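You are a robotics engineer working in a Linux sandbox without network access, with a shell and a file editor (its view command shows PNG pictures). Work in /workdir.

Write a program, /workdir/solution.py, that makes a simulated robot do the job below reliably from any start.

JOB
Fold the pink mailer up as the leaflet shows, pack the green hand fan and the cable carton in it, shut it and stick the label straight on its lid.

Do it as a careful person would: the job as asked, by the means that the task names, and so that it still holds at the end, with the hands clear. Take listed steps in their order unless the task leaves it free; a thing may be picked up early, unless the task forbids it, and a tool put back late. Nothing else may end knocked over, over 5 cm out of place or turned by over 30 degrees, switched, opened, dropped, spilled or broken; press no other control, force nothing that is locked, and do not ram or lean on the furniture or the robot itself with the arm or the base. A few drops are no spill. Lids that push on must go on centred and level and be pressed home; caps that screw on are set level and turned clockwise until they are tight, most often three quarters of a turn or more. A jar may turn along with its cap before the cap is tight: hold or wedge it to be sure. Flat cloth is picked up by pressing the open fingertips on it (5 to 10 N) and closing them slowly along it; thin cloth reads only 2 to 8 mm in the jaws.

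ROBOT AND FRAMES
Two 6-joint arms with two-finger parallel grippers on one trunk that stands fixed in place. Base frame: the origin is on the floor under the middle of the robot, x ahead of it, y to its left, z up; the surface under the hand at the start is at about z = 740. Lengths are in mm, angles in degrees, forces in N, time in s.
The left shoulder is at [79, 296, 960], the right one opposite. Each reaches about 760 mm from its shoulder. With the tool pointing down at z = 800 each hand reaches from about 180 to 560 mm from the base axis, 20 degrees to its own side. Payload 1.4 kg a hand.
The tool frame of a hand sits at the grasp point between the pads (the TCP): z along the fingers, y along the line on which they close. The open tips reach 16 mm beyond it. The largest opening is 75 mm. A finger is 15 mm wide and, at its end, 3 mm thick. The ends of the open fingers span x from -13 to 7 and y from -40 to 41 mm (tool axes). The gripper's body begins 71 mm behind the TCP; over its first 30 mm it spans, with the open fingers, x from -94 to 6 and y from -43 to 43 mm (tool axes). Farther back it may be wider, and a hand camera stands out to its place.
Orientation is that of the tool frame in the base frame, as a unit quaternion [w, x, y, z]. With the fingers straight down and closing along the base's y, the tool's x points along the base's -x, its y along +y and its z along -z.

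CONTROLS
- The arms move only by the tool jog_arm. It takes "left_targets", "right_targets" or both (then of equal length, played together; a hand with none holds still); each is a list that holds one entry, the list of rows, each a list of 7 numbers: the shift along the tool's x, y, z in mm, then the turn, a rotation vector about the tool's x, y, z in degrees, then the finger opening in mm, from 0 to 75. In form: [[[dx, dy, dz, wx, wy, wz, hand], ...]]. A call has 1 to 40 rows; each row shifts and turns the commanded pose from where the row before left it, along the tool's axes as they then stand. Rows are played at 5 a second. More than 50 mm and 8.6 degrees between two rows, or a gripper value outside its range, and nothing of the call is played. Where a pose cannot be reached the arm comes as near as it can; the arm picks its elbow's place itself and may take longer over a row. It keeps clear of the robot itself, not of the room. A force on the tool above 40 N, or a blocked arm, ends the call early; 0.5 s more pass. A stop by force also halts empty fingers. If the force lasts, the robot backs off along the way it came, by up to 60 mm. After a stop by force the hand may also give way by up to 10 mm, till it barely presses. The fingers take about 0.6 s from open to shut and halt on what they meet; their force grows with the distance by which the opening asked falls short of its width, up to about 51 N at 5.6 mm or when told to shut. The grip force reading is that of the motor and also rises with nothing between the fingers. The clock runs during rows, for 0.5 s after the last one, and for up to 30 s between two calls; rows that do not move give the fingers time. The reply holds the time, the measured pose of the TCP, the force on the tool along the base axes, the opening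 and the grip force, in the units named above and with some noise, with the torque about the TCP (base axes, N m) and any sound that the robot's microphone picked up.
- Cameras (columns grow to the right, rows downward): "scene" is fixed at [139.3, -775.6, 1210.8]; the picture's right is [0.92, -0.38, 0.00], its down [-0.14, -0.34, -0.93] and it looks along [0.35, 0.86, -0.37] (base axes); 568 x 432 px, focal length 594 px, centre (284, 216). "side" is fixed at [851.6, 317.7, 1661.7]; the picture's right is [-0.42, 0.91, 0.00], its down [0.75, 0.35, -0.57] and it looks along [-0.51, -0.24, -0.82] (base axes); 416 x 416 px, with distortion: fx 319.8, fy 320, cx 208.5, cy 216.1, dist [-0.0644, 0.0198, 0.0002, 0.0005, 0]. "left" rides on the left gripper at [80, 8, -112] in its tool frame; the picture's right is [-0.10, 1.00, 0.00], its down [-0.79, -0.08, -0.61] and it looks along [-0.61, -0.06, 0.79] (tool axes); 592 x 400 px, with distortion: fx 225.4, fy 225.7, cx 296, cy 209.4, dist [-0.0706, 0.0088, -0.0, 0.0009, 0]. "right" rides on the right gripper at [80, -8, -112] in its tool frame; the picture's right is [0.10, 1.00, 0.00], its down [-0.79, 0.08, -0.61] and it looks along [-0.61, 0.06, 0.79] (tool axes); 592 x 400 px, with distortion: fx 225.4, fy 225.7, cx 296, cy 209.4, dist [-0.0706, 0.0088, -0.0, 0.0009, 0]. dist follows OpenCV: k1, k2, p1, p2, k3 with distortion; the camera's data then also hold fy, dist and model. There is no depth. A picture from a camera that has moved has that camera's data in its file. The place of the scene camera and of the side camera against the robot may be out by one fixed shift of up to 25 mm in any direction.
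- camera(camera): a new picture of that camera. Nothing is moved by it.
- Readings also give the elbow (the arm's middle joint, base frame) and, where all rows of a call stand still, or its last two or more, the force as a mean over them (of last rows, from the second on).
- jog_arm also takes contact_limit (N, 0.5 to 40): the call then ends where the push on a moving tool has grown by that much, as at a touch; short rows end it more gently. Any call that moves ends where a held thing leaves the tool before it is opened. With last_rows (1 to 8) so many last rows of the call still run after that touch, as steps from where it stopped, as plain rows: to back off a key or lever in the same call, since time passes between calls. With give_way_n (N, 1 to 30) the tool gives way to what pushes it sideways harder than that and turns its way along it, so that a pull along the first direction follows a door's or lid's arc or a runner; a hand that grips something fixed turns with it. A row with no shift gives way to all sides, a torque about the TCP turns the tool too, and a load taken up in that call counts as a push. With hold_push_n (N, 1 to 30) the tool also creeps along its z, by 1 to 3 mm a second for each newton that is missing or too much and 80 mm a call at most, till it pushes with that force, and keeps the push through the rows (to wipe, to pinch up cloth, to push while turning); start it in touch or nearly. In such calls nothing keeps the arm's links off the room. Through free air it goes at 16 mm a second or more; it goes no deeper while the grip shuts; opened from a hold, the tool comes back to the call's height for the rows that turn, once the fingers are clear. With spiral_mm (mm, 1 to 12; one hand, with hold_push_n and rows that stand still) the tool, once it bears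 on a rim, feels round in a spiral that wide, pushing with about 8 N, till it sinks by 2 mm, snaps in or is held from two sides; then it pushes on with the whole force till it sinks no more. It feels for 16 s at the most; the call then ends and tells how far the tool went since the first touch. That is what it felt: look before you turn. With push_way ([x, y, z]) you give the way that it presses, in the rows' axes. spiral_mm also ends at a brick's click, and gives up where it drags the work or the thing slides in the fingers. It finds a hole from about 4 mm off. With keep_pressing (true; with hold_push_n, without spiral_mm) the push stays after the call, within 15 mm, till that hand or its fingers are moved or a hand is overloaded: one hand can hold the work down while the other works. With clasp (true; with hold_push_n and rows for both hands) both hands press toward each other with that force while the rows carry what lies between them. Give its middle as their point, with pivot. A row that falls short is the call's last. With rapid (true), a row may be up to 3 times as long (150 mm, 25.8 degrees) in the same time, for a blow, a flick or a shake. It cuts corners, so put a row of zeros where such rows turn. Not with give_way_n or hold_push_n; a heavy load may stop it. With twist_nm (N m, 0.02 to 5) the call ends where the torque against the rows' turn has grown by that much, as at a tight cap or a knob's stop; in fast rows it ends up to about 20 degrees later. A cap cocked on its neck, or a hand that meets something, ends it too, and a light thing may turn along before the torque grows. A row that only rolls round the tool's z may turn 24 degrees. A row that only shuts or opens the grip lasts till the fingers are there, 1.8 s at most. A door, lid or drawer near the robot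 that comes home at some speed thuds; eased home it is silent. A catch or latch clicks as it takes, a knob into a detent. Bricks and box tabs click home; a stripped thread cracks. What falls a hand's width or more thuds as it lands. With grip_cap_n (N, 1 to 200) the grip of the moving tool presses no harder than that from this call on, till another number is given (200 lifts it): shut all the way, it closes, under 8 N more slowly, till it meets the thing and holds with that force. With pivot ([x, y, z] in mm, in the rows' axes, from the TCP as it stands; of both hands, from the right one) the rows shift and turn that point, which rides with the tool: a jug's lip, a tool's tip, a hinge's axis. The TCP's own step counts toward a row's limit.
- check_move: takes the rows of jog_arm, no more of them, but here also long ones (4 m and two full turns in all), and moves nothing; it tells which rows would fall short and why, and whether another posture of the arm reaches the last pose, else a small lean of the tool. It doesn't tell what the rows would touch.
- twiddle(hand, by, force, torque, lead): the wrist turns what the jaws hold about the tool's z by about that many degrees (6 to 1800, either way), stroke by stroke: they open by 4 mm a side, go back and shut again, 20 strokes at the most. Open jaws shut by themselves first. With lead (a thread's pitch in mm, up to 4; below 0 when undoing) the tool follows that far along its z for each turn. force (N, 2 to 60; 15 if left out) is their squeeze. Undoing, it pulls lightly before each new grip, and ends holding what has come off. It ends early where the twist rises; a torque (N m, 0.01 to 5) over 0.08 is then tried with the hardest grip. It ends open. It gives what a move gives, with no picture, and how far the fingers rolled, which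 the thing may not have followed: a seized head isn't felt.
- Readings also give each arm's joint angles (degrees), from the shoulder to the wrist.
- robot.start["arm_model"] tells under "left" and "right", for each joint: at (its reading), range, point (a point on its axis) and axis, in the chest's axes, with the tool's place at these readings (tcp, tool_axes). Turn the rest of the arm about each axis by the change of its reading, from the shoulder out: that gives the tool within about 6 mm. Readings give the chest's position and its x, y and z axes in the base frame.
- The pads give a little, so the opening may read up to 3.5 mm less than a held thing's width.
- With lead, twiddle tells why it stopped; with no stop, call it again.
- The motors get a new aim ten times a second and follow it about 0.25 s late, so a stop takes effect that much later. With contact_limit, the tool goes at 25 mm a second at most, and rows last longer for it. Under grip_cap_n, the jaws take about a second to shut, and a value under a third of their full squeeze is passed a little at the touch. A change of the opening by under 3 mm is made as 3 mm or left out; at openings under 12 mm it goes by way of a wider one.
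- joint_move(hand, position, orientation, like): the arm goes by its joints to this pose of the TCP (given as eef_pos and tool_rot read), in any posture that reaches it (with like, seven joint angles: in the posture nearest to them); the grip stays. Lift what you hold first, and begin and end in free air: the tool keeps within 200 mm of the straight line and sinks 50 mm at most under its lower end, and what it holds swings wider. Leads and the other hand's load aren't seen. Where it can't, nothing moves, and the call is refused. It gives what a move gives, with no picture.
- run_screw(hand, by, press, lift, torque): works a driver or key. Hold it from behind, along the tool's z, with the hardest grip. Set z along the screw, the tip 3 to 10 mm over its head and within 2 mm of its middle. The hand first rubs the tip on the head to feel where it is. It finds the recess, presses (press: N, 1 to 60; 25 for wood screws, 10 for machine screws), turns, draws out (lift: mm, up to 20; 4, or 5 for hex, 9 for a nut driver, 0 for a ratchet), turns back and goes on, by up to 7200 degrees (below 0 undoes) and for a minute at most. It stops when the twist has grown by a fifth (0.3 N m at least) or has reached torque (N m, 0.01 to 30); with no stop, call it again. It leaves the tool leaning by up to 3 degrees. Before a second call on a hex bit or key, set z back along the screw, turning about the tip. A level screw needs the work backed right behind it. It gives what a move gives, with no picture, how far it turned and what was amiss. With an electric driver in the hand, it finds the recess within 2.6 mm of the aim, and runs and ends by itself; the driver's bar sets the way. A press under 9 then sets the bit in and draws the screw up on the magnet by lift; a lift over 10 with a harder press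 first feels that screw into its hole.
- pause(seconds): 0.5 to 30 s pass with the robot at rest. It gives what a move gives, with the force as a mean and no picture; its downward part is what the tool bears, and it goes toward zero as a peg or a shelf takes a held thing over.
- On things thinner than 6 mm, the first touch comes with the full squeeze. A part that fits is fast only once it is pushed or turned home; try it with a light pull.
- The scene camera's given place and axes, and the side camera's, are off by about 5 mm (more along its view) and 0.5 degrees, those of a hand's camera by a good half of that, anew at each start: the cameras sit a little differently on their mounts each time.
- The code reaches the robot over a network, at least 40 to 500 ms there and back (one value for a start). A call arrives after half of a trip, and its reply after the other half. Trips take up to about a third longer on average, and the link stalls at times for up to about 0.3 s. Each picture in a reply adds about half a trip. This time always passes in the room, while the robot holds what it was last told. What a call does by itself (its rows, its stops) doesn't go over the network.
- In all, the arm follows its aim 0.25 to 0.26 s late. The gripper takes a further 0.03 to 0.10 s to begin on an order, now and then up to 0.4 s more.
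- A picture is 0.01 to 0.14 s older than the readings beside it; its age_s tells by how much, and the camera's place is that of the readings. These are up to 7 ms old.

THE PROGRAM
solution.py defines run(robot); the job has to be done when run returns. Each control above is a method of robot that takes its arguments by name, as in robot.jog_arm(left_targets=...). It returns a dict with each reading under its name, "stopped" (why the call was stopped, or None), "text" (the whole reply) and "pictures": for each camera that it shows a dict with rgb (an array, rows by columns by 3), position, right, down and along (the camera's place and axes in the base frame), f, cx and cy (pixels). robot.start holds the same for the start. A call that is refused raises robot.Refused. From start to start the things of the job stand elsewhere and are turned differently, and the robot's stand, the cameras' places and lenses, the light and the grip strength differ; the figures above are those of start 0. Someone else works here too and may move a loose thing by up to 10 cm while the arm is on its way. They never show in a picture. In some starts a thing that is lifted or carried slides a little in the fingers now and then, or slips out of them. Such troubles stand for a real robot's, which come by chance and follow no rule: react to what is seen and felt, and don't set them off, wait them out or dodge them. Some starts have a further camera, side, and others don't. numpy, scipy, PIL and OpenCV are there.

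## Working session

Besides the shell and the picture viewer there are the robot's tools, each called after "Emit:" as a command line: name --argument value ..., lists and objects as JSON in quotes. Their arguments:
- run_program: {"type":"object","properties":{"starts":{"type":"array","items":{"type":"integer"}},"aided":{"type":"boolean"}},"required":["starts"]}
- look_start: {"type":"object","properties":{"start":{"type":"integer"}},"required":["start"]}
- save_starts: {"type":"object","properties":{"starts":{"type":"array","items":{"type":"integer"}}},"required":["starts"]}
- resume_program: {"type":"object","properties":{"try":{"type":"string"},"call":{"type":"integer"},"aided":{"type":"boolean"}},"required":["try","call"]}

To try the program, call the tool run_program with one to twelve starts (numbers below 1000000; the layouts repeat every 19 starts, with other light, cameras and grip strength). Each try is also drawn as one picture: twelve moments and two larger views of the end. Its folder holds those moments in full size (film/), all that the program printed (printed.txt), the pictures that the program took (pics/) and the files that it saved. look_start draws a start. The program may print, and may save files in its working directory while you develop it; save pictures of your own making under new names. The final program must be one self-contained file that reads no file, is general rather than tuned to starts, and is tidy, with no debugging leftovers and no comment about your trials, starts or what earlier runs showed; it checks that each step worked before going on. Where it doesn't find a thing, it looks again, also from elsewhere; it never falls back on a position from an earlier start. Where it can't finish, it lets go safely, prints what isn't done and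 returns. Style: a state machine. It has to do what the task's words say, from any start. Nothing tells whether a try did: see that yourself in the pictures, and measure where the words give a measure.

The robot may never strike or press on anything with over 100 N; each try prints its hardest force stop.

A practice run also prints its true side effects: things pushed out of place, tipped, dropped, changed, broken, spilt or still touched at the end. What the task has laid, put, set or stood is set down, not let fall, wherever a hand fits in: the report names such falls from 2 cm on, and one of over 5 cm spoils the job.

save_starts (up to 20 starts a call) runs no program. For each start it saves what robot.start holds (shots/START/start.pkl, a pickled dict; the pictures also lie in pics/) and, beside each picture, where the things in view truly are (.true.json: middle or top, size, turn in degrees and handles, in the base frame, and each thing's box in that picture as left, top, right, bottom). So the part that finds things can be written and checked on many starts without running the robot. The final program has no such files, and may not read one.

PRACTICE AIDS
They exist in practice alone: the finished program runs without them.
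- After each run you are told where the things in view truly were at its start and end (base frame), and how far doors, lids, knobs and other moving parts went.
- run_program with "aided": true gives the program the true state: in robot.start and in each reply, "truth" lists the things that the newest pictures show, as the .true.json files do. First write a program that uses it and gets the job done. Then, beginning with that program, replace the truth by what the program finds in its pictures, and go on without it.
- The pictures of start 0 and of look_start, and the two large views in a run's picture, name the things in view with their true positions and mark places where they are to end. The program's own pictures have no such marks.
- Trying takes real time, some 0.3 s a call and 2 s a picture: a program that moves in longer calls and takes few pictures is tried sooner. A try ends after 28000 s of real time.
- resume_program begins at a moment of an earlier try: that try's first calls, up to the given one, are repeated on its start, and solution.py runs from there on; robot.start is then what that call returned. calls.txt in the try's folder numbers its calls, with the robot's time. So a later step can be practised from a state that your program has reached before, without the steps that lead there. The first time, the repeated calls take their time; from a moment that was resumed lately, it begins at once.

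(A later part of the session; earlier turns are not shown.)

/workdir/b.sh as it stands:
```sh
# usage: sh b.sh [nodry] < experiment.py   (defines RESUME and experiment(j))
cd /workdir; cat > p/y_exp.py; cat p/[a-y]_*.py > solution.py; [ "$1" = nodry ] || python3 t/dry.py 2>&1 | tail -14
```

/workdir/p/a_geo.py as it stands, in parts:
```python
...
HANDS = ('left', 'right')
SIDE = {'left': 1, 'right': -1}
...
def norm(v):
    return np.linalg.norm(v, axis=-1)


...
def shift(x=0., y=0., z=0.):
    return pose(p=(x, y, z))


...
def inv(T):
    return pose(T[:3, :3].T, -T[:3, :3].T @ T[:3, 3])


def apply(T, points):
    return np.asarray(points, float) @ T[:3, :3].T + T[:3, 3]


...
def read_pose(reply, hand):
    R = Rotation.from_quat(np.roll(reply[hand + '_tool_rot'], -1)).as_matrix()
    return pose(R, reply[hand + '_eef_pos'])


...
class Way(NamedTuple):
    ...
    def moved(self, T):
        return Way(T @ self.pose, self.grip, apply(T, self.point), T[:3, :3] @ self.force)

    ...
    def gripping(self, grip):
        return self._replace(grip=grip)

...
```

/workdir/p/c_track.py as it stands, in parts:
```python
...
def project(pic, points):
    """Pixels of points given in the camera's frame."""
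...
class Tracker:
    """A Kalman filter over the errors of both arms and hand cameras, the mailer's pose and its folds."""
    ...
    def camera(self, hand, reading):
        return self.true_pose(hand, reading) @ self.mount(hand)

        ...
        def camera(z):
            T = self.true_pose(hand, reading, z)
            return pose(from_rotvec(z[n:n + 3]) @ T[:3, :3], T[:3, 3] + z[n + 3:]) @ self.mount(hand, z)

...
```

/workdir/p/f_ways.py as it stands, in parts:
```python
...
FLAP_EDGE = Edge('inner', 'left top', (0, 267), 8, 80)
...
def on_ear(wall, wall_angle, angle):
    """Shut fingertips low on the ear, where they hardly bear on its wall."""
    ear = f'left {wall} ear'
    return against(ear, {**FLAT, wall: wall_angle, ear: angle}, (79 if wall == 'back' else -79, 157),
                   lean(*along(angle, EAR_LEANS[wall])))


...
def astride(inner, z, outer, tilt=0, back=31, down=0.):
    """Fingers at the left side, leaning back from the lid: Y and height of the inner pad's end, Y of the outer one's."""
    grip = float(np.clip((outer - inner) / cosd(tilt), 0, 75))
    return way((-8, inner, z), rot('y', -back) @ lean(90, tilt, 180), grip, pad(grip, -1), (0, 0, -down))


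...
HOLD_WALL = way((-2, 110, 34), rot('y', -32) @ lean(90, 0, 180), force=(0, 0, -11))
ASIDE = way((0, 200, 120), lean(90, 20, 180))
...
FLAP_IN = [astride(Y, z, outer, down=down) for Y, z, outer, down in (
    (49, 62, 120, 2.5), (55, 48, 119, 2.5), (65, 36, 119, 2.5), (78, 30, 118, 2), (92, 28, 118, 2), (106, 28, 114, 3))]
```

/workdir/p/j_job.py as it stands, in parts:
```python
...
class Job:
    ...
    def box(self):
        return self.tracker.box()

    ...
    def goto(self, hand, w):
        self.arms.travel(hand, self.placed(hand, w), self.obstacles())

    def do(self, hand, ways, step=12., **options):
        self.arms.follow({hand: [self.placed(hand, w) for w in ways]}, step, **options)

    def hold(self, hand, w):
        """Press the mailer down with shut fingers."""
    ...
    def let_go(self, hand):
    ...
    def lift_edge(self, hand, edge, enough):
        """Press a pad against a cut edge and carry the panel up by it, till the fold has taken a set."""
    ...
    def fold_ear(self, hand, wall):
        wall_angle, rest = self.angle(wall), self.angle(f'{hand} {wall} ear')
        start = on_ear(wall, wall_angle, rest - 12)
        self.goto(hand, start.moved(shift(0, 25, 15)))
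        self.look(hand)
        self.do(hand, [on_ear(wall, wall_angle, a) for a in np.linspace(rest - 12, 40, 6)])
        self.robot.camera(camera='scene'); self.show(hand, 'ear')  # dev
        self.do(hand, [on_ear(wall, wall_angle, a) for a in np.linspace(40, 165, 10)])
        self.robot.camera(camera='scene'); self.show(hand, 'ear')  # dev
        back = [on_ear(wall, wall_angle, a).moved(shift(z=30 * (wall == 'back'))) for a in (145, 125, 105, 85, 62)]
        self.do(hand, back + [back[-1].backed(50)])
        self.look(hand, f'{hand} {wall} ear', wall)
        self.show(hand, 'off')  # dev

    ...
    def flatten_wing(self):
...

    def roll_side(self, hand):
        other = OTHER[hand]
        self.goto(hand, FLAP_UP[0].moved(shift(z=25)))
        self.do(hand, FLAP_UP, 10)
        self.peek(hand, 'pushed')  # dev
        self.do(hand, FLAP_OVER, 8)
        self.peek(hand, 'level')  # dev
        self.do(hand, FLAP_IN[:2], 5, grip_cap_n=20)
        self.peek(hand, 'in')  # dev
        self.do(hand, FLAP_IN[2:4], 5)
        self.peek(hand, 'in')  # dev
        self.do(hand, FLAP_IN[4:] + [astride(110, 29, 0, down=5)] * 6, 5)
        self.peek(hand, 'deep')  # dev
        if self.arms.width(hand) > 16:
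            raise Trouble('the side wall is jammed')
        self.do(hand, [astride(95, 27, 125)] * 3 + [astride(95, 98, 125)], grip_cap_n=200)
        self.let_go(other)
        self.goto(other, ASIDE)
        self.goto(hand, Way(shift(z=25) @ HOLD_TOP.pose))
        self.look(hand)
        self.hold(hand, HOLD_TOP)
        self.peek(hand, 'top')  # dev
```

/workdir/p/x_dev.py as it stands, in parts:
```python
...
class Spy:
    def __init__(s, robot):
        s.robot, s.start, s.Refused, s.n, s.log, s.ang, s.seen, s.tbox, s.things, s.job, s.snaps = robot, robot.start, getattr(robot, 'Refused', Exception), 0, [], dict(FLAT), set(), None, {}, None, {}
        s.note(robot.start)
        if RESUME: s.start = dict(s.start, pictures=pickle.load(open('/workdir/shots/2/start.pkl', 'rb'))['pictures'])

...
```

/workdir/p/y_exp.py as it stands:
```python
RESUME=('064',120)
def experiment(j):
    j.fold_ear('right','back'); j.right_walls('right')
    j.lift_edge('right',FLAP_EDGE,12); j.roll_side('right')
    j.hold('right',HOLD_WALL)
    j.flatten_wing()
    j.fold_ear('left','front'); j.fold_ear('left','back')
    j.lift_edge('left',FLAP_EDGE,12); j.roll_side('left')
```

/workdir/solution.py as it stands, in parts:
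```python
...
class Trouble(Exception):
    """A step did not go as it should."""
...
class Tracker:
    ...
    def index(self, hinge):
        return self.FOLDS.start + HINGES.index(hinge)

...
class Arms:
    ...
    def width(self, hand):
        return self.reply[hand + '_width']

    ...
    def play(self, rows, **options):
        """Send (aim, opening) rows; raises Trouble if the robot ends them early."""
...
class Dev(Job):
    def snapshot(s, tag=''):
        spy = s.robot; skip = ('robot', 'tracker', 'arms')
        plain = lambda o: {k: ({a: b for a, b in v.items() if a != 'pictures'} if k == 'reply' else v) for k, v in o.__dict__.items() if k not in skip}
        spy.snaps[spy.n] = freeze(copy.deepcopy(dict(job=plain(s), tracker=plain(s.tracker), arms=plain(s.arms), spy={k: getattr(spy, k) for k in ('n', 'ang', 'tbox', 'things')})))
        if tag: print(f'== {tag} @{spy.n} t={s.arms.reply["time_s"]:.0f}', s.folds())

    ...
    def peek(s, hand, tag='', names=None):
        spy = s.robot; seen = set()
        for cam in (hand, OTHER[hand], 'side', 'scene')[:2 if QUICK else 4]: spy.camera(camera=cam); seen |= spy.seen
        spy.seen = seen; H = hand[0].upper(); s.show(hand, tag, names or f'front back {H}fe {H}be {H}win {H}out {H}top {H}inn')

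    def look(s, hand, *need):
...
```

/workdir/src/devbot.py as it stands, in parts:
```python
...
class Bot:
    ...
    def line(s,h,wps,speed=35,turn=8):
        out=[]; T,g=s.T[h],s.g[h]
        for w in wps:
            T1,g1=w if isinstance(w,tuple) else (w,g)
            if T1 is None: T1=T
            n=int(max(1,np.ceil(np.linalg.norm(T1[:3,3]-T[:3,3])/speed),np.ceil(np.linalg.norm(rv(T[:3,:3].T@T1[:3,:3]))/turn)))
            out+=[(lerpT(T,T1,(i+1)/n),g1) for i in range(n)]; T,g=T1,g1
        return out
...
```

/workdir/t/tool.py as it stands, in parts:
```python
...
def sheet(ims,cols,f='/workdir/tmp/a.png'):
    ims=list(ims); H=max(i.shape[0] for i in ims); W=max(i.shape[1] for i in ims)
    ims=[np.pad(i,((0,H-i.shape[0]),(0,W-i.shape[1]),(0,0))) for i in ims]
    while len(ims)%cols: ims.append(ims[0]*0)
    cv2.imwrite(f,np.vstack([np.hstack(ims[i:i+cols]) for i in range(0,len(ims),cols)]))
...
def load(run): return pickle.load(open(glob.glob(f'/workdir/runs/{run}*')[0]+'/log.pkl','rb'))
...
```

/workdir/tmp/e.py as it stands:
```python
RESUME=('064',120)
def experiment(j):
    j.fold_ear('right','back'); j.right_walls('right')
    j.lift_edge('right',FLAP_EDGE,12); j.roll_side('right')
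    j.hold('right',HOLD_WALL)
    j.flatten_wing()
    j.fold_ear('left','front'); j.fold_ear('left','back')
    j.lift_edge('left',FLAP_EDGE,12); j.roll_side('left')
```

View /workdir/tmp/a.png

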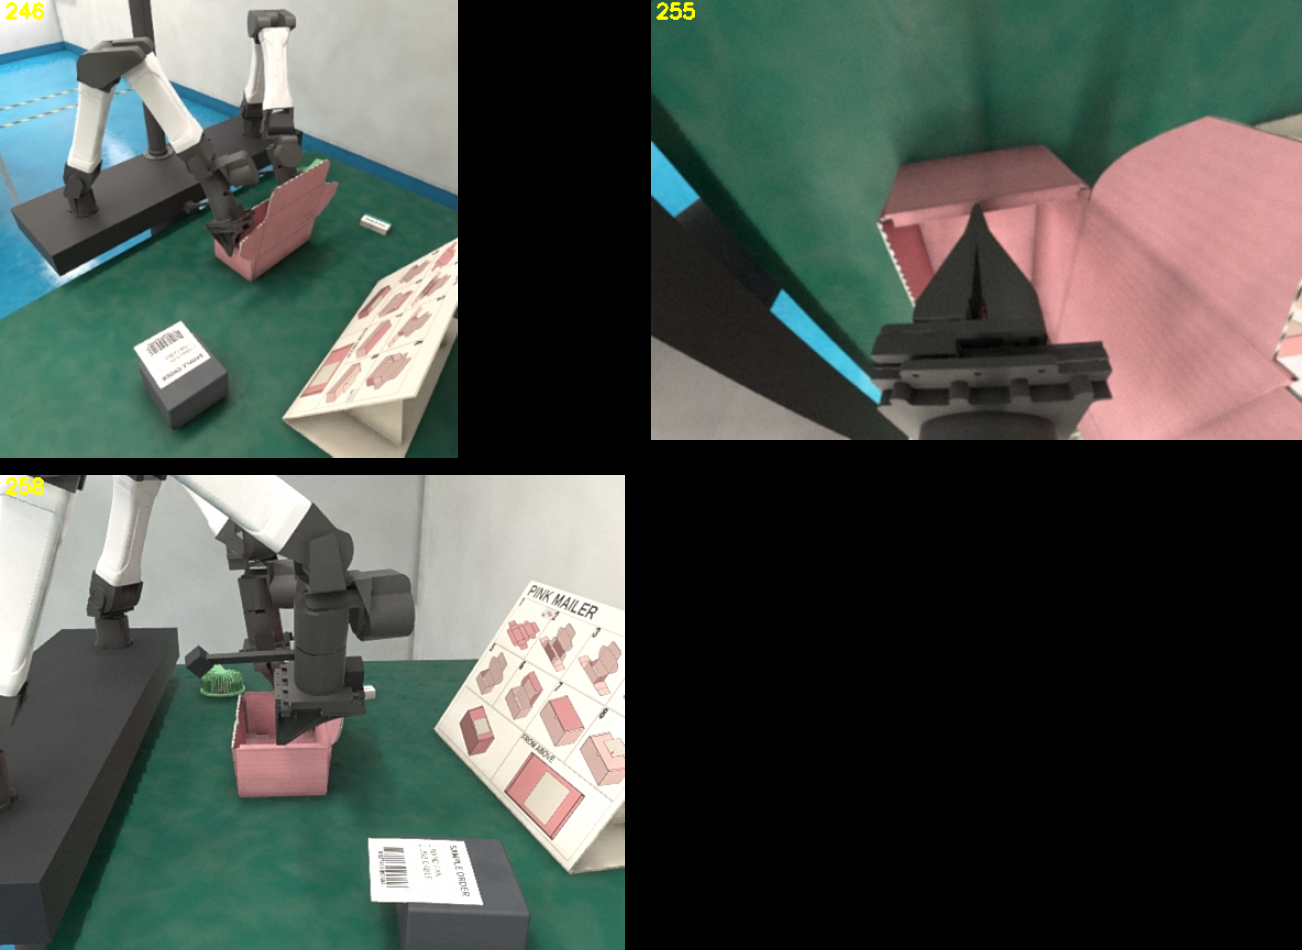

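```bash
cd /workdir; for r in 057 058 059; do echo $r; sed -n '/^RESUME/,$p' runs/${r}_start2/solution.py | tail -n +3; cut -c1-150 runs/${r}_start2/printed.txt; done
```

```text
057
    h='left'
    for cap in (15,25,40,200):
        here=j.arms.where(h)
        j.arms.follow({h:[Way(here,0)]*6},grip_cap_n=cap); j.peek(h,f'cap {cap} {j.arms.reply["left_grasp_force"]}')
    here=j.arms.where(h)
    j.arms.follow({h:[Way(here,g) for g in (14,18,24,30,40)]+[Way(here,40)]*2}); j.peek(h,'open')
#215 cap 15 16.2 l[ 0 99 64] e[2 1 2] F[-1  2  1] w13 front=85 back=88? Lfe=89 Lbe=90 Lwin=20 Lout=89 Ltop=90 Linn=75 box[375, 5, 742, -2, 0]
#219 cap 25 22.8 l[ 1 99 65] e[ 1 -1  1] F[-1  2  0] w12 front=85 back=88? Lfe=89 Lbe=90 Lwin=20 Lout=89 Ltop=86 Linn=81 box[376, 4, 742, -2, 0]
#223 cap 40 51.7 l[ 3 96 67] e[ 2 -3  2] F[0 2 1] w11 front=85 back=90 Lfe=90 Lbe=90 Lwin=20 Lout=89 Ltop=78 Linn=92 box[379, 2, 742, -2, 0]
#227 cap 200 52.0 l[ 4 95 67] e[ 1 -1  0] F[-2  2  0] w11 front=85 back=90 Lfe=90 Lbe=90 Lwin=20 Lout=89 Ltop=77 Linn=94 box[379, 1, 743, -2, 1]
#231 open l[ 6 95 68] e[3 0 1] F[1 0 1] w40 front=85 back=90 Lfe=90 Lbe=90 Lwin=20 Lout=89 Ltop=77 Linn=94 box[379, 1, 741, -2, 0]
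== end @231 t=428 front=85 back=90 Lfe=90 Lbe=90 Lwin=20 Lout=89 Ltop=77 Linn=94 Rfe=-7? Rbe=-16? box[379, 1, 741, -2, 0]
058
    h='left'; j.look(h)
    j.do(h,[astride(86,60,130,0),astride(86,30,130,0)],8); j.peek(h,'deep')
    for cap in (10,20,40):
        j.do(h,[astride(110,30,110,0)]*7,grip_cap_n=cap); j.peek(h,f'cap {cap} {j.arms.reply["left_grasp_force"]}')
    here=j.arms.where(h)
    j.arms.follow({h:[Way(here,g) for g in (14,18,24,30,40)]+[Way(here,40)]*2}); j.peek(h,'open')
#236 deep l[-17 108  34] e[3 0 4] F[0 0 0] w44 front=85 back=90 Lfe=89 Lbe=90 Lwin=20 Lout=88 Ltop=74 Linn=83 box[379, 5, 741, -2, 0]
#240 cap 10 0.1 l[-15 107  33] e[ 5 -3  3] F[2 0 0] w20 front=85 back=90 Lfe=90 Lbe=90 Lwin=20 Lout=90 Ltop=77 Linn=93 box[379, 4, 741, -2, 0]
#244 cap 20 27.4 l[-16 108  33] e[ 4 -2  3] F[-1  0  0] w9 front=85 back=90? Lfe=90 Lbe=90 Lwin=20 Lout=90 Ltop=75 Linn=105 box[379, 1, 742, -2, 0]
#248 cap 40 36.5 l[-16 108  33] e[ 4 -2  3] F[0 1 0] w9 front=85 back=90? Lfe=90 Lbe=90 Lwin=20 Lout=90 Ltop=75 Linn=105 box[379, 1, 742, -2, 0]
#252 open l[-15 108  33] e[1 0 1] F[0 0 0] w40 front=85 back=89 Lfe=90 Lbe=90 Lwin=20 Lout=90 Ltop=76 Linn=104 box[378, 2, 741, -2, 0]
== end @252 t=446 front=85 back=89 Lfe=90 Lbe=90 Lwin=20 Lout=90 Ltop=76 Linn=104 Rfe=-7? Rbe=-16? box[378, 2, 741, -2, 0]
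059
    h='left'
    j.do(h,[astride(90,95,130,0)]); j.do('right',[under_lid(80),under_lid(80,105)])
    j.goto(h,Way(shift(z=25)@HOLD_TOP.pose)); j.look(h); j.peek(h,'above')
    for f in (3,7,12,20):
        j.do(h,[Way(HOLD_TOP.pose),HOLD_TOP._replace(force=np.array([0,0,-f]))][f>3:],8); j.peek(h,f'press {f}')
    j.do(h,[Way(HOLD_TOP.pose),Way(shift(z=25)@HOLD_TOP.pose)]); j.peek(h,'off')
#259 above l[ -6 109 103] e[ 1 -1 -1] F[-2  1  0] w0 front=85 back=89 Lfe=90 Lbe=90 Lwin=20 Lout=90 Ltop=76 Linn=103 box[378, 2, 741, -3, 0]
  NOTE 260 ['heard: click, click']
#263 press 3 l[ -7 109  79] e[ 7 -3  6] F[-1  0  2] w0 front=88 back=89 Lfe=90 Lbe=90 Lwin=20 Lout=90 Ltop=82 Linn=98 box[378, 2, 741, -3, 0]
#267 press 7 l[ -8 109  78] e[16 -7 14] F[ 0 -2  9] w0 front=88 back=89 Lfe=90 Lbe=90 Lwin=20 Lout=90 Ltop=82 Linn=98 box[378, 2, 741, -3, 0]
#271 press 12 l[ -9 109  77] e[ 26 -12  23] F[-2  1 10] w0 front=88 back=89 Lfe=90 Lbe=90 Lwin=20 Lout=90 Ltop=82 Linn=98 box[378, 2, 741, -3, 0]
#275 press 20 l[-10 107  75] e[ 43 -22  36] F[ 2 -1 17] w0 front=88 back=89 Lfe=90 Lbe=90 Lwin=20 Lout=90 Ltop=88 Linn=92 box[378, 2, 742, -3, 0]
#279 off l[ -8 108 100] e[ 0 -1 -4] F[-2  2 -1] w0 front=88 back=89 Lfe=90 Lbe=90 Lwin=20 Lout=90 Ltop=88 Linn=92 box[378, 2, 741, -3, 0]
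== end @279 t=473 front=88 back=89 Lfe=90 Lbe=90 Lwin=20 Lout=90 Ltop=88 Linn=92 Rfe=-7? Rbe=-16 box[378, 2, 741, -3, 0]
```

```bash
cd /workdir; python3 - <<'E'
s=open('/workdir/p/j_job.py').read()
a=s.index("        self.do(hand, FLAP_IN[:2], 5"); b=s.index("        self.do(hand, [astride(95, 27, 125)]")
s=s[:a]+'''        self.do(hand, FLAP_IN, 5, grip_cap_n=30)
        self.squeeze(hand)
        self.peek(hand, 'deep')  # dev
        if self.arms.width(hand) > 16:
            raise Trouble('the side wall is jammed')
'''+s[b:]
s=s.replace("    def roll_side(",'''    def squeeze(self, hand, **options):
        """Shut the fingers where they are; returns the opening."""
        for _ in range(2):
            self.arms.play({hand: [(self.arms.aim[hand], 0)] * 4}, **options)
        return self.arms.width(hand)

    def roll_side(''')
open('/workdir/p/j_job.py','w').write(s)
s=open('/workdir/p/f_ways.py').read()
s=s.replace("(92, 28, 118, 2), (106, 28, 114, 3)","(92, 28, 118, 1), (106, 28, 114, 0)")
open('/workdir/p/f_ways.py','w').write(s)
E
sh b.sh nodry <<'E'
RESUME=('067',146)
def experiment(j):
    global QUICK; QUICK=True
    j.roll_side('right')
    j.hold('right',HOLD_WALL)
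    j.flatten_wing()
    j.fold_ear('left','front'); j.fold_ear('left','back')
    j.lift_edge('left',FLAP_EDGE,12); j.roll_side('left')
    j.let_go('left'); j.goto('left',ASIDE); j.look('left','front','back'); j.snapshot('done')
E
sed -i "s/^        self.robot.camera(camera='scene'); self.show(hand, 'ear')  # dev$//" p/j_job.py; python3 - <<'E'
import re
s=open('/workdir/p/j_job.py').read()
s=s.replace("""np.linspace(rest - 12, 40, 6)])

        self.do(hand, [on_ear(wall, wall_angle, a) for a in np.linspace(40, 165, 10)])

""","""np.linspace(rest - 12, 165, 15)])
""")
open('/workdir/p/j_job.py','w').write(s)
E
cp p/y_exp.py tmp/e.py; sh b.sh nodry < tmp/e.py; grep -n -A10 "def fold_ear" solution.py
```

```text
1060:    def fold_ear(self, hand, wall):
1061-        wall_angle, rest = self.angle(wall), self.angle(f'{hand} {wall} ear')
1062-        start = on_ear(wall, wall_angle, rest - 12)
1063-        self.goto(hand, start.moved(shift(0, 25, 15)))
1064-        self.look(hand)
1065-        self.do(hand, [on_ear(wall, wall_angle, a) for a in np.linspace(rest - 12, 165, 15)])
1066-        back = [on_ear(wall, wall_angle, a).moved(shift(z=30 * (wall == 'back'))) for a in (145, 125, 105, 85, 62)]
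1067-        self.do(hand, back + [back[-1].backed(50)])
1068-        self.look(hand, f'{hand} {wall} ear', wall)
1069-        self.show(hand, 'off')  # dev
1070-
```

Emit:
resume_program --try "runs/067_start2" --call 146 --aided true

```text
start 2: the program ran to its end; ended at 505 s after 77 calls; force stops 0; side effects: none; picture: runs/068_start2/film.png
truly, at the start (base frame, mm): pink mailer middle [318.0, -10.0, 741.0], turned -92.0 degrees; green hand fan middle [248.0, 391.0, 761.0], turned -166.0 degrees; pink mailer inside top [322.0, -10.0, 743.0], turned -92.0 degrees; cable carton middle [532.0, 304.0, 749.0], turned -173.0 degrees; label middle [503.0, -377.0, 815.0], turned -97.0 degrees; pink mailer left inner wall middle [325.0, 222.0, 741.0], turned to 0.0 degrees (shut 90.0, open 0.0); pink mailer left wall top middle [324.0, 182.0, 741.0], turned to 0.0 degrees (shut 90.0, open 0.0); pink mailer left outer wall middle [322.0, 141.0, 741.0], turned to 0.0 degrees (shut 90.0, open 0.0); pink mailer left back ear middle [420.0, 125.0, 741.0], turned to 0.0 degrees (shut 90.0, open 0.0); pink mailer right front ear middle [216.0, -144.0, 741.0], turned to -0.0 degrees (shut 90.0, open 0.0); pink mailer right outer wall middle [313.0, -160.0, 741.0], turned to -0.0 degrees (shut 90.0, open 0.0); pink mailer left front ear middle [224.0, 131.0, 741.0], turned to -0.0 degrees (shut 90.0, open 0.0); pink mailer front wall middle [219.0, -7.0, 741.0], turned to 0.0 degrees (shut 90.0, open 0.0); pink mailer right wall top middle [312.0, -201.0, 741.0], turned to 0.0 degrees (shut 90.0, open 0.0); pink mailer right back ear middle [412.0, -150.0, 741.0], turned to 0.0 degrees (shut 90.0, open 0.0); pink mailer right inner wall middle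 [311.0, -242.0, 741.0], turned to 0.0 degrees (shut 90.0, open 0.0)
truly, at the end (base frame, mm): pink mailer middle [405.0, 28.0, 741.0], turned -89.0 degrees; green hand fan middle [248.0, 391.0, 761.0], turned -166.0 degrees; cable carton middle [532.0, 304.0, 749.0], turned -173.0 degrees; label middle [503.0, -377.0, 815.0], turned -97.0 degrees; pink mailer right wall top middle [408.0, -135.0, 802.0], turned to 42.1 degrees (shut 90.0, open 0.0); pink mailer left wall top middle [403.0, 188.0, 803.0], turned to 48.8 degrees (shut 90.0, open 0.0); pink mailer right inner wall middle [407.0, -101.0, 821.0], turned to 63.6 degrees (shut 90.0, open 0.0); pink mailer left inner wall middle [403.0, 152.0, 817.0], turned to 62.8 degrees (shut 90.0, open 0.0); pink mailer right lid wing middle [479.0, -101.0, 876.0], turned to 0.1 degrees (shut 90.0, open 0.0); pink mailer left lid wing middle [476.0, 159.0, 876.0], turned to -3.1 degrees (shut 90.0, open 0.0); pink mailer right outer wall middle [407.0, -110.0, 770.0], turned to 48.9 degrees (shut 90.0, open 0.0); pink mailer left outer wall middle [403.0, 165.0, 771.0], turned to 50.4 degrees (shut 90.0, open 0.0); pink mailer right front ear middle [370.0, -86.0, 780.0], turned to 83.1 degrees (shut 90.0, open 0.0); pink mailer right back ear middle [443.0, -85.0, 779.0], turned to 83.5 degrees (shut 90.0, open 0.0); pink mailer left front ear middle [367.0, 140.0, 780.0], turned to 83.4 degrees (shut 90.0, open 0.0); pink mailer left back ear middle [440.0, 141.0, 779.0], turned to 83.8 degrees (shut 90.0, open 0.0)
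truly, parts that move: pink mailer left inner wall turns from 90 (shut) to 0 (open) degrees: 0 at the start, -0.1 to 110.5 on the way, 62.8 at the end; pink mailer left wall top turns from 90 (shut) to 0 (open) degrees: 0 at the start, 0 to 91.3 on the way, 48.8 at the end; pink mailer left outer wall turns from 90 (shut) to 0 (open) degrees: 0 at the start, 0 to 90.3 on the way, 50.4 at the end; pink mailer left back ear turns from 90 (shut) to 0 (open) degrees: 0 at the start, -16.6 to 154.8 on the way, 83.8 at the end; pink mailer right front ear turns from 90 (shut) to 0 (open) degrees: -0 at the start, -0 to 123.1 on the way, 83.1 at the end; pink mailer right outer wall turns from 90 (shut) to 0 (open) degrees: -0 at the start, -0 to 90.3 on the way, 48.9 at the end; pink mailer left front ear turns from 90 (shut) to 0 (open) degrees: -0 at the start, -7.3 to 156.2 on the way, 83.4 at the end; pink mailer front wall turns from 90 (shut) to 0 (open) degrees: 0 at the start, 0 to 86.5 on the way, 86 at the end
 Rbe=90 Rwin=0 Rout=90 Rtop=30 Rinn=16 box[375, 16, 742, -1, 0]
#153 level r[ -8 -88  74] e[6 4 7] F[2 1 2] w75 front=83 back=87? Rfe=90 Rbe=90 Rwin=0 Rout=90 Rtop=67 Rinn=30 box[375, 16, 742, -1, 0]
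#158 deep r[ -10 -110   28] e[-2  0  0] F[-1 -1  1] w9 front=84 back=87? Rfe=90 Rbe=90 Rwin=0 Rout=90 Rtop=69 Rinn=111 box[375, 16, 742, -1, 0]
#165 hold r[ -13 -103   77] e[40 27 39] F[ 1  2 19] w0  box[375, 16, 741, -1, 0]
#167 top r[ -13 -103   77] e[40 27 39] F[ 1  2 19] w0 front=84 back=87? Rfe=88 Rbe=87 Rwin=0 Rout=53 Rtop=41 Rinn=75 box[375, 16, 741, -1, 0]
#170 hold r[ 30 -69  74] e[73 69 70] F[-3  0 20] w0  box[404, 33, 741, 1, 0]
#175 flat l[ 85 154 142] e[-5  4 -2] F[-1  0  1] w0 back=85 lid=-2 Lwin=-16 box[405, 33, 741, 1, 0]
#177 off l[ 27 145 144] e[ 1  1 -2] F[4 0 0] w0 front=85 back=85 Lfe=-7? Lbe=-16 Lwin=-3 Rfe=114 Rbe=114 Rout=58 Rtop=35 Rinn=82 box[405, 33, 741, 1, 0]
#182 off l[-41 166  57] e[ 0  1 -2] F[2 0 0] w0 front=86 back=85? Lfe=82 Lbe=-16? Lwin=-3? Rfe=118 Rbe=118 Rout=59 Rtop=35 Rinn=82 box[405, 33, 741, 1, 0]
#189 off l[ 10 172  83] e[ 1 -1 -2] F[ 1  0 -1] w0 front=86? back=86? Lfe=81 Lbe=80 Lwin=-3 Rfe=120 Rbe=120 Rout=60 Rtop=35 Rinn=82 box[405, 33, 741, 1, 0]
#195 lifted l[ -2 213  65] e[ 1 19 -5] F[-3  3  1] w50 front=86 back=86 Lfe=81? Lbe=80? Lwin=-3? Lout=4 Ltop=29 Linn=16 Rfe=123 Rbe=123 Rout=61 Rtop=34 Rinn=82 box[405, 31, 741, 1, 0]
#197 off 17 l[ -1 252  58] e[-2 -1 -3] F[ 2  0 -1] w50 front=86 back=86 Lfe=81? Lbe=80? Lwin=-3? Ltop=10 Rfe=123 Rbe=123 Rout=61 Rtop=34 Rinn=82 box[405, 31, 741, 1, 0]
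#201 pushed l[ -7  86 113] e[ 1 10 -1] F[-2  3  1] w0 front=86? back=86? Lfe=90 Lbe=80? Lwin=-3 Lout=90 Ltop=28 Linn=12 box[405, 31, 741, 1, 0]
#204 level l[-5 90 73] e[10 -1  6] F[-1  1  2] w75 front=86? back=86? Lfe=90 Lbe=90 Lwin=-3 Lout=90 Ltop=83 Linn=13 box[405, 30, 741, 1, 0]
#209 deep l[ -7 109  30] e[ 1 -1  2] F[ 2 -2  2] w9 front=86 back=86? Lfe=90 Lbe=90 Lwin=-3? Lout=90 Ltop=70 Linn=110 box[405, 30, 741, 1, 0]
#216 hold l[ -8 110  76] e[ 47 -19  38] F[-1 -1 17] w0  box[405, 28, 741, 1, 0]
#218 top l[ -8 110  76] e[ 47 -19  38] F[-1 -1 17] w0 front=86 back=86? Lfe=84 Lbe=84 Lwin=-3 Lout=50 Ltop=48 Linn=69 box[405, 28, 741, 1, 0]
== done @223 t=504 front=86? back=86? Lfe=83 Lbe=84 Lwin=-3 Lout=50 Ltop=49 Linn=63 Rfe=83 Rbe=84 Rout=49 Rtop=42 Rinn=64 box[405, 28, 741, 1, 0]
== end @223 t=504 front=86? back=86? Lfe=83 Lbe=84 Lwin=-3 Lout=50 Ltop=49 Linn=63 Rfe=83 Rbe=84 Rout=49 Rtop=42 Rinn=64 box[405, 28, 741, 1, 0]
```

```bash
cd /workdir; cat > t/o9.py <<'E'
from tool import *
t=Tracker(pickle.load(open('/workdir/shots/2/start.pkl','rb'))); ims=[]
for l in load('030'):
    if l['call']!='camera': continue
    h,pic=list(l['r']['pictures'].items())[0]
    if h not in HANDS: continue
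    t.x=l['x']; C=t.camera(h,read_pose(l['arms'],h)); s=SIDE[h]
    if len(ims)>=6: break
    X,Y=np.meshgrid(np.arange(-70,70,.25),s*np.arange(90,125,.25)); P=apply(inv(C)@t.box(),np.stack([X,Y,X*0+3],-1)); px=project(pic,P).astype(np.float32)
    im=cv2.remap(pic['rgb'][...,::-1].copy(),px[...,0],px[...,1],cv2.INTER_CUBIC)
    for y in (100,106.3,113.3): cv2.line(im,(0,int((y-90)*4)),(25,int((y-90)*4)),(0,255,255),1)
    cv2.putText(im,'%d %s %.0f'%(l['n'],h,norm(P).mean()),(230,14),0,.5,(0,0,0),1); ims.append(im)
sheet(ims,2)
E
cd t; python3 o9.py; cd ..; python3 -c "
import cv2
a=cv2.imread('tmp/a.png'); b=cv2.imread('runs/068_start2/film.png'); print(b.shape)"
```

```text
(1000, 1280, 3)
```

View /workdir/tmp/a.png

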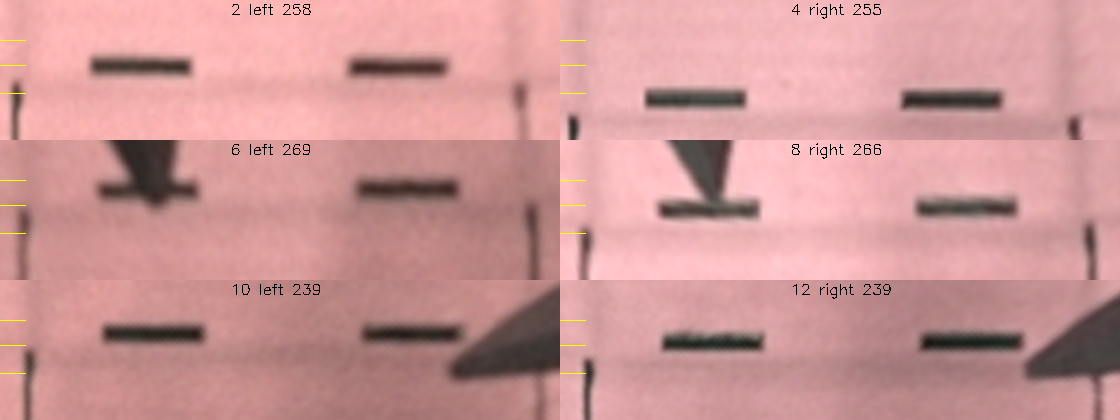

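```bash
cd /workdir; python3 - <<'E'
s=open('/workdir/p/j_job.py').read()
a=s.index("        self.do(hand, FLAP_IN, 5"); 
s=s[:a]+'''        self.do(hand, FLAP_IN, 5, grip_cap_n=7)
        for cap, down in ((7, 8), (7, 17), (12, 20), (5, 20)):
            self.squeeze(hand, grip_cap_n=cap)
            self.peek(hand, f'shut {self.arms.reply[hand + "_grasp_force"]}')  # dev
            self.do(hand, [astride(110, 18, 0, down=down)] * 3, 8)
            self.peek(hand, 'down')  # dev
        if self.arms.width(hand) > 16:
            raise Trouble('the side wall is jammed')
        self.do(hand, [astride(110, 24, 0)] + [astride(95, 27, 125)] * 3 + [astride(95, 98, 125)], grip_cap_n=200)
        self.peek(hand, 'off')  # dev
'''
open('/workdir/p/j_job.py','w').write(s)
E
sh b.sh <<'E'
RESUME=('067',146)
def experiment(j):
    global QUICK; QUICK=True
    j.roll_side('right')
E
```

```text
dry done, t=49
'roll_side' plate -7 cam r
```

Emit:
resume_program --try "runs/067_start2" --call 146 --aided true

```text
start 2: the program ran to its end; ended at 376 s after 20 calls; force stops 0; side effects: mb right side is still touched; mb right inner is still touched; mb left side is still touched; picture: runs/069_start2/film.png
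truly, at the start (base frame, mm): pink mailer middle [318.0, -10.0, 741.0], turned -92.0 degrees; green hand fan middle [248.0, 391.0, 761.0], turned -166.0 degrees; pink mailer inside top [322.0, -10.0, 743.0], turned -92.0 degrees; cable carton middle [532.0, 304.0, 749.0], turned -173.0 degrees; label middle [503.0, -377.0, 815.0], turned -97.0 degrees; pink mailer left inner wall middle [325.0, 222.0, 741.0], turned to 0.0 degrees (shut 90.0, open 0.0); pink mailer left wall top middle [324.0, 182.0, 741.0], turned to 0.0 degrees (shut 90.0, open 0.0); pink mailer left outer wall middle [322.0, 141.0, 741.0], turned to 0.0 degrees (shut 90.0, open 0.0); pink mailer left back ear middle [420.0, 125.0, 741.0], turned to 0.0 degrees (shut 90.0, open 0.0); pink mailer right front ear middle [216.0, -144.0, 741.0], turned to -0.0 degrees (shut 90.0, open 0.0); pink mailer right outer wall middle [313.0, -160.0, 741.0], turned to -0.0 degrees (shut 90.0, open 0.0); pink mailer left front ear middle [224.0, 131.0, 741.0], turned to -0.0 degrees (shut 90.0, open 0.0); pink mailer front wall middle [219.0, -7.0, 741.0], turned to 0.0 degrees (shut 90.0, open 0.0); pink mailer right wall top middle [312.0, -201.0, 741.0], turned to 0.0 degrees (shut 90.0, open 0.0); pink mailer right back ear middle [412.0, -150.0, 741.0], turned to 0.0 degrees (shut 90.0, open 0.0); pink mailer right inner wall middle [311.0, -242.0, 741.0], turned to 0.0 degrees (shut 90.0, open 0.0)
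truly, at the end (base frame, mm): pink mailer middle [375.0, 16.0, 741.0], turned -91.0 degrees; green hand fan middle [248.0, 391.0, 761.0], turned -166.0 degrees; cable carton middle [532.0, 304.0, 749.0], turned -173.0 degrees; label middle [503.0, -377.0, 815.0], turned -97.0 degrees; pink mailer right inner wall middle [374.0, -83.0, 781.0], turned to 83.8 degrees (shut 90.0, open 0.0); pink mailer right outer wall middle [373.0, -97.0, 779.0], turned to 89.2 degrees (shut 90.0, open 0.0); pink mailer right front ear middle [336.0, -93.0, 780.0], turned to 89.4 degrees (shut 90.0, open 0.0); pink mailer left outer wall middle [377.0, 167.0, 741.0], turned to -0.0 degrees (shut 90.0, open 0.0); pink mailer left wall top middle [378.0, 208.0, 741.0], turned to 0.6 degrees (shut 90.0, open 0.0); pink mailer right wall top middle [373.0, -94.0, 817.0], turned to 83.9 degrees (shut 90.0, open 0.0); pink mailer right back ear middle [411.0, -94.0, 780.0], turned to 89.4 degrees (shut 90.0, open 0.0); pink mailer left front ear middle [308.0, 155.0, 777.0], turned to -7.2 degrees (shut 90.0, open 0.0); pink mailer left inner wall middle [378.0, 248.0, 742.0], turned to 0.0 degrees (shut 90.0, open 0.0); pink mailer left back ear middle [450.0, 152.0, 777.0], turned to -16.4 degrees (shut 90.0, open 0.0); pink mailer front wall middle [309.0, 17.0, 779.0], turned to 83.9 degrees (shut 90.0, open 0.0); pink mailer back wall middle [440.0, 15.0, 779.0], turned to 84.2 degrees (shut 90.0, open 0.0)
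truly, parts that move: pink mailer left inner wall turns from 90 (shut) to 0 (open) degrees: 0 at the start, 0 to 0 on the way, 0 at the end; pink mailer left wall top turns from 90 (shut) to 0 (open) degrees: 0 at the start, 0 to 0.6 on the way, 0.6 at the end; pink mailer left outer wall turns from 90 (shut) to 0 (open) degrees: 0 at the start, 0 to 0 on the way, -0 at the end; pink mailer left back ear turns from 90 (shut) to 0 (open) degrees: 0 at the start, -16.5 to 0 on the way, -16.4 at the end; pink mailer right front ear turns from 90 (shut) to 0 (open) degrees: -0 at the start, -0 to 90 on the way, 89.4 at the end; pink mailer right outer wall turns from 90 (shut) to 0 (open) degrees: -0 at the start, -0 to 90.3 on the way, 89.2 at the end; pink mailer left front ear turns from 90 (shut) to 0 (open) degrees: -0 at the start, -7.3 to -0 on the way, -7.2 at the end; pink mailer front wall turns from 90 (shut) to 0 (open) degrees: 0 at the start, 0 to 85.7 on the way, 83.9 at the end
#150 pushed r[ -9 -81 112] e[-1 -5 -2] F[-1 -3  0] w0 front=86? back=87? Rfe=90 Rbe=90 Rwin=0 Rout=90 Rtop=31 Rinn=16 box[375, 16, 742, -1, 0]
#153 level r[ -8 -89  73] e[6 3 7] F[ 0 -1  2] w75 front=83 back=87? Rfe=90 Rbe=90 Rwin=0 Rout=90 Rtop=67 Rinn=30 box[375, 16, 741, -1, 0]
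#158 shut 7.4 r[ -10 -105   28] e[-2  5  0] F[0 0 0] w21 front=84 back=87? Rfe=89 Rbe=89 Rwin=0 Rout=89 Rtop=85 Rinn=82 box[375, 16, 742, -1, 0]
#161 down r[ -11 -104   23] e[25 26 26] F[-2  0 12] w21 front=84 back=84 Rfe=89 Rbe=89 Rwin=0? Rout=89 Rtop=85 Rinn=83 box[375, 16, 741, -1, 0]
#165 shut 8.0 r[ -11 -104   23] e[26 26 26] F[-1 -2 11] w21 front=84 back=84 Rfe=89 Rbe=89 Rwin=0? Rout=89 Rtop=84 Rinn=84 box[375, 16, 741, -1, 0]
  NOTE 166 ["right hand out of reach, approached as far as the arm can: row 4 (row 4: the arm would meet the robot's body; short by 7.0 mm and 1.0 degrees)"]
TROUBLE 166 the move was stopped: out of reach ['experiment', 'roll_side', 'do', 'follow', 'play']
== end @166 t=376 front=84 back=84 Lfe=-7 Lbe=-16 Lwin=22? Rfe=89 Rbe=89 Rout=89 Rtop=84 Rinn=84 box[375, 16, 741, -1, 0]
```

```bash
cd /workdir; python3 - <<'E'
s=open('/workdir/p/j_job.py').read()
a=s.index("        self.do(hand, FLAP_IN, 5"); b=s.index("        if self.arms.width(hand) > 16:")
s=s[:a]+'''        self.do(hand, FLAP_IN, 5, grip_cap_n=22)
        self.squeeze(hand)
        self.peek(hand, f'shut {self.arms.reply[hand + "_grasp_force"]}')  # dev
        for cap, down in ((7, 5), (7, 11), (4, 11)):
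            self.do(hand, [astride(110, 20, 0, down=down)] * 5, 8, grip_cap_n=cap)
            self.peek(hand, f'down {self.arms.reply[hand + "_grasp_force"]}')  # dev
'''+s[b:]
open('/workdir/p/j_job.py','w').write(s)
E
sh b.sh <<'E'
RESUME=('067',146)
def experiment(j):
    global QUICK; QUICK=True
    j.roll_side('right')
E
```

```text
dry done, t=35
'roll_side' plate 17 cam r
```

Emit:
resume_program --try "runs/067_start2" --call 146 --aided true

```text
start 2: the program ran to its end; ended at 381 s after 24 calls; force stops 0; side effects: mb left side is still touched; picture: runs/070_start2/film.png
truly, at the start (base frame, mm): pink mailer middle [318.0, -10.0, 741.0], turned -92.0 degrees; green hand fan middle [248.0, 391.0, 761.0], turned -166.0 degrees; pink mailer inside top [322.0, -10.0, 743.0], turned -92.0 degrees; cable carton middle [532.0, 304.0, 749.0], turned -173.0 degrees; label middle [503.0, -377.0, 815.0], turned -97.0 degrees; pink mailer left inner wall middle [325.0, 222.0, 741.0], turned to 0.0 degrees (shut 90.0, open 0.0); pink mailer left wall top middle [324.0, 182.0, 741.0], turned to 0.0 degrees (shut 90.0, open 0.0); pink mailer left outer wall middle [322.0, 141.0, 741.0], turned to 0.0 degrees (shut 90.0, open 0.0); pink mailer left back ear middle [420.0, 125.0, 741.0], turned to 0.0 degrees (shut 90.0, open 0.0); pink mailer right front ear middle [216.0, -144.0, 741.0], turned to -0.0 degrees (shut 90.0, open 0.0); pink mailer right outer wall middle [313.0, -160.0, 741.0], turned to -0.0 degrees (shut 90.0, open 0.0); pink mailer left front ear middle [224.0, 131.0, 741.0], turned to -0.0 degrees (shut 90.0, open 0.0); pink mailer front wall middle [219.0, -7.0, 741.0], turned to 0.0 degrees (shut 90.0, open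 0.0); pink mailer right wall top middle [312.0, -201.0, 741.0], turned to 0.0 degrees (shut 90.0, open 0.0); pink mailer right back ear middle [412.0, -150.0, 741.0], turned to 0.0 degrees (shut 90.0, open 0.0); pink mailer right inner wall middle [311.0, -242.0, 741.0], turned to 0.0 degrees (shut 90.0, open 0.0)
truly, at the end (base frame, mm): pink mailer middle [375.0, 16.0, 742.0], turned -91.0 degrees; green hand fan middle [248.0, 391.0, 761.0], turned -166.0 degrees; pink mailer inside top [379.0, 16.0, 743.0], turned -91.0 degrees; cable carton middle [532.0, 304.0, 749.0], turned -173.0 degrees; label middle [503.0, -377.0, 815.0], turned -97.0 degrees; pink mailer left outer wall middle [377.0, 167.0, 741.0], turned to -0.0 degrees (shut 90.0, open 0.0); pink mailer left wall top middle [377.0, 208.0, 741.0], turned to 0.6 degrees (shut 90.0, open 0.0); pink mailer right wall top middle [374.0, -94.0, 818.0], turned to 69.2 degrees (shut 90.0, open 0.0); pink mailer left front ear middle [308.0, 155.0, 777.0], turned to -7.2 degrees (shut 90.0, open 0.0); pink mailer left inner wall middle [378.0, 249.0, 742.0], turned to 0.0 degrees (shut 90.0, open 0.0); pink mailer right inner wall middle [374.0, -90.0, 782.0], turned to 109.7 degrees (shut 90.0, open 0.0); pink mailer right front ear middle [336.0, -93.0, 780.0], turned to 89.6 degrees (shut 90.0, open 0.0); pink mailer right outer wall middle [374.0, -97.0, 779.0], turned to 89.9 degrees (shut 90.0, open 0.0); pink mailer right back ear middle [411.0, -94.0, 780.0], turned to 89.6 degrees (shut 90.0, open 0.0); pink mailer right lid wing middle [448.0, -115.0, 876.0], turned to 0.1 degrees (shut 90.0, open 0.0); pink mailer left back ear middle [450.0, 152.0, 777.0], turned to -16.4 degrees (shut 90.0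, open 0.0)
truly, parts that move: pink mailer left inner wall turns from 90 (shut) to 0 (open) degrees: 0 at the start, 0 to 0 on the way, 0 at the end; pink mailer left wall top turns from 90 (shut) to 0 (open) degrees: 0 at the start, 0 to 0.6 on the way, 0.6 at the end; pink mailer left outer wall turns from 90 (shut) to 0 (open) degrees: 0 at the start, -0.1 to 0 on the way, -0 at the end; pink mailer left back ear turns from 90 (shut) to 0 (open) degrees: 0 at the start, -16.5 to 0 on the way, -16.4 at the end; pink mailer right front ear turns from 90 (shut) to 0 (open) degrees: -0 at the start, -0 to 90 on the way, 89.6 at the end; pink mailer right outer wall turns from 90 (shut) to 0 (open) degrees: -0 at the start, -0 to 90.3 on the way, 89.9 at the end; pink mailer left front ear turns from 90 (shut) to 0 (open) degrees: -0 at the start, -7.3 to -0 on the way, -7.2 at the end; pink mailer front wall turns from 90 (shut) to 0 (open) degrees: 0 at the start, 0 to 85.7 on the way, 83.9 at the end
#150 pushed r[ -9 -81 112] e[-1 -5 -2] F[-1 -3  0] w0 front=86? back=87? Rfe=90 Rbe=90 Rwin=0 Rout=90 Rtop=31 Rinn=16 box[375, 16, 742, -1, 0]
#153 level r[ -8 -89  74] e[6 3 7] F[ 0 -2  2] w75 front=83 back=87? Rfe=90 Rbe=90 Rwin=0 Rout=90 Rtop=67 Rinn=30 box[375, 16, 742, -1, 0]
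#158 shut 32.2 r[ -10 -110   29] e[-2  0  1] F[ 0 -1  0] w9 front=84 back=87? Rfe=90 Rbe=90 Rwin=0 Rout=90 Rtop=70 Rinn=110 box[375, 16, 742, -1, 0]
#161 down 31.6 r[ -11 -109   27] e[15 14 21] F[-2 -2 13] w9 front=84 back=87? Rfe=90 Rbe=90 Rwin=0 Rout=90 Rtop=70 Rinn=110 box[375, 16, 741, -1, 0]
#164 down 31.2 r[ -13 -109   26] e[35 29 33] F[-2 -2 17] w9 front=84 back=87? Rfe=90 Rbe=90 Rwin=0 Rout=90 Rtop=70 Rinn=110 box[375, 16, 741, -1, 0]
#167 down 31.4 r[ -13 -109   26] e[35 29 33] F[-3 -2 18] w9 front=84 back=87? Rfe=90 Rbe=90 Rwin=0 Rout=90 Rtop=70 Rinn=110 box[375, 16, 741, -1, 0]
#170 off r[ -11 -110   96] e[-3  0 -2] F[0 0 0] w30 front=84? back=87? Rfe=90 Rbe=90 Rwin=0 Rout=90 Rtop=69 Rinn=110 box[375, 16, 742, -1, 0]
== end @170 t=380 front=84? back=87? Lfe=-7 Lbe=-16 Lwin=22? Rfe=90 Rbe=90 Rout=90 Rtop=69 Rinn=110 box[375, 16, 742, -1, 0]
```

```bash
cd /workdir; python3 - <<'E'
s=open('/workdir/p/j_job.py').read()
a=s.index("        self.do(hand, FLAP_IN, 5"); b=s.index("        if self.arms.width(hand) > 16:")
s=s[:a]+'''        self.do(hand, FLAP_IN[:-1], 5)
        for grip in (9, 8, 9.8, 6.5):
            shut = astride(110 - grip / 2, 30, 110 + grip / 2)
            self.do(hand, [shut.gripping(16)] * 2 + [shut] * 5)
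            self.peek(hand, f'shut {self.arms.width(hand)} {self.arms.reply[hand + "_grasp_force"]}', 'Rout Rtop Rinn')  # dev
            low = shut.moved(shift(z=-10))._replace(force=np.array([4., 0, -14]))
            self.do(hand, [low] * 3, 10)
            self.peek(hand, f'down {self.arms.reply[hand + "_grasp_force"]}', 'front Rout Rtop Rinn')  # dev
            self.do(hand, [low._replace(force=np.zeros(3))], 10)
'''+s[b:]
open('/workdir/p/j_job.py','w').write(s)
E
sh b.sh <<'E'
RESUME=('067',146)
def experiment(j):
    global QUICK; QUICK=True
    j.roll_side('right')
E
```

```text
dry done, t=52
```

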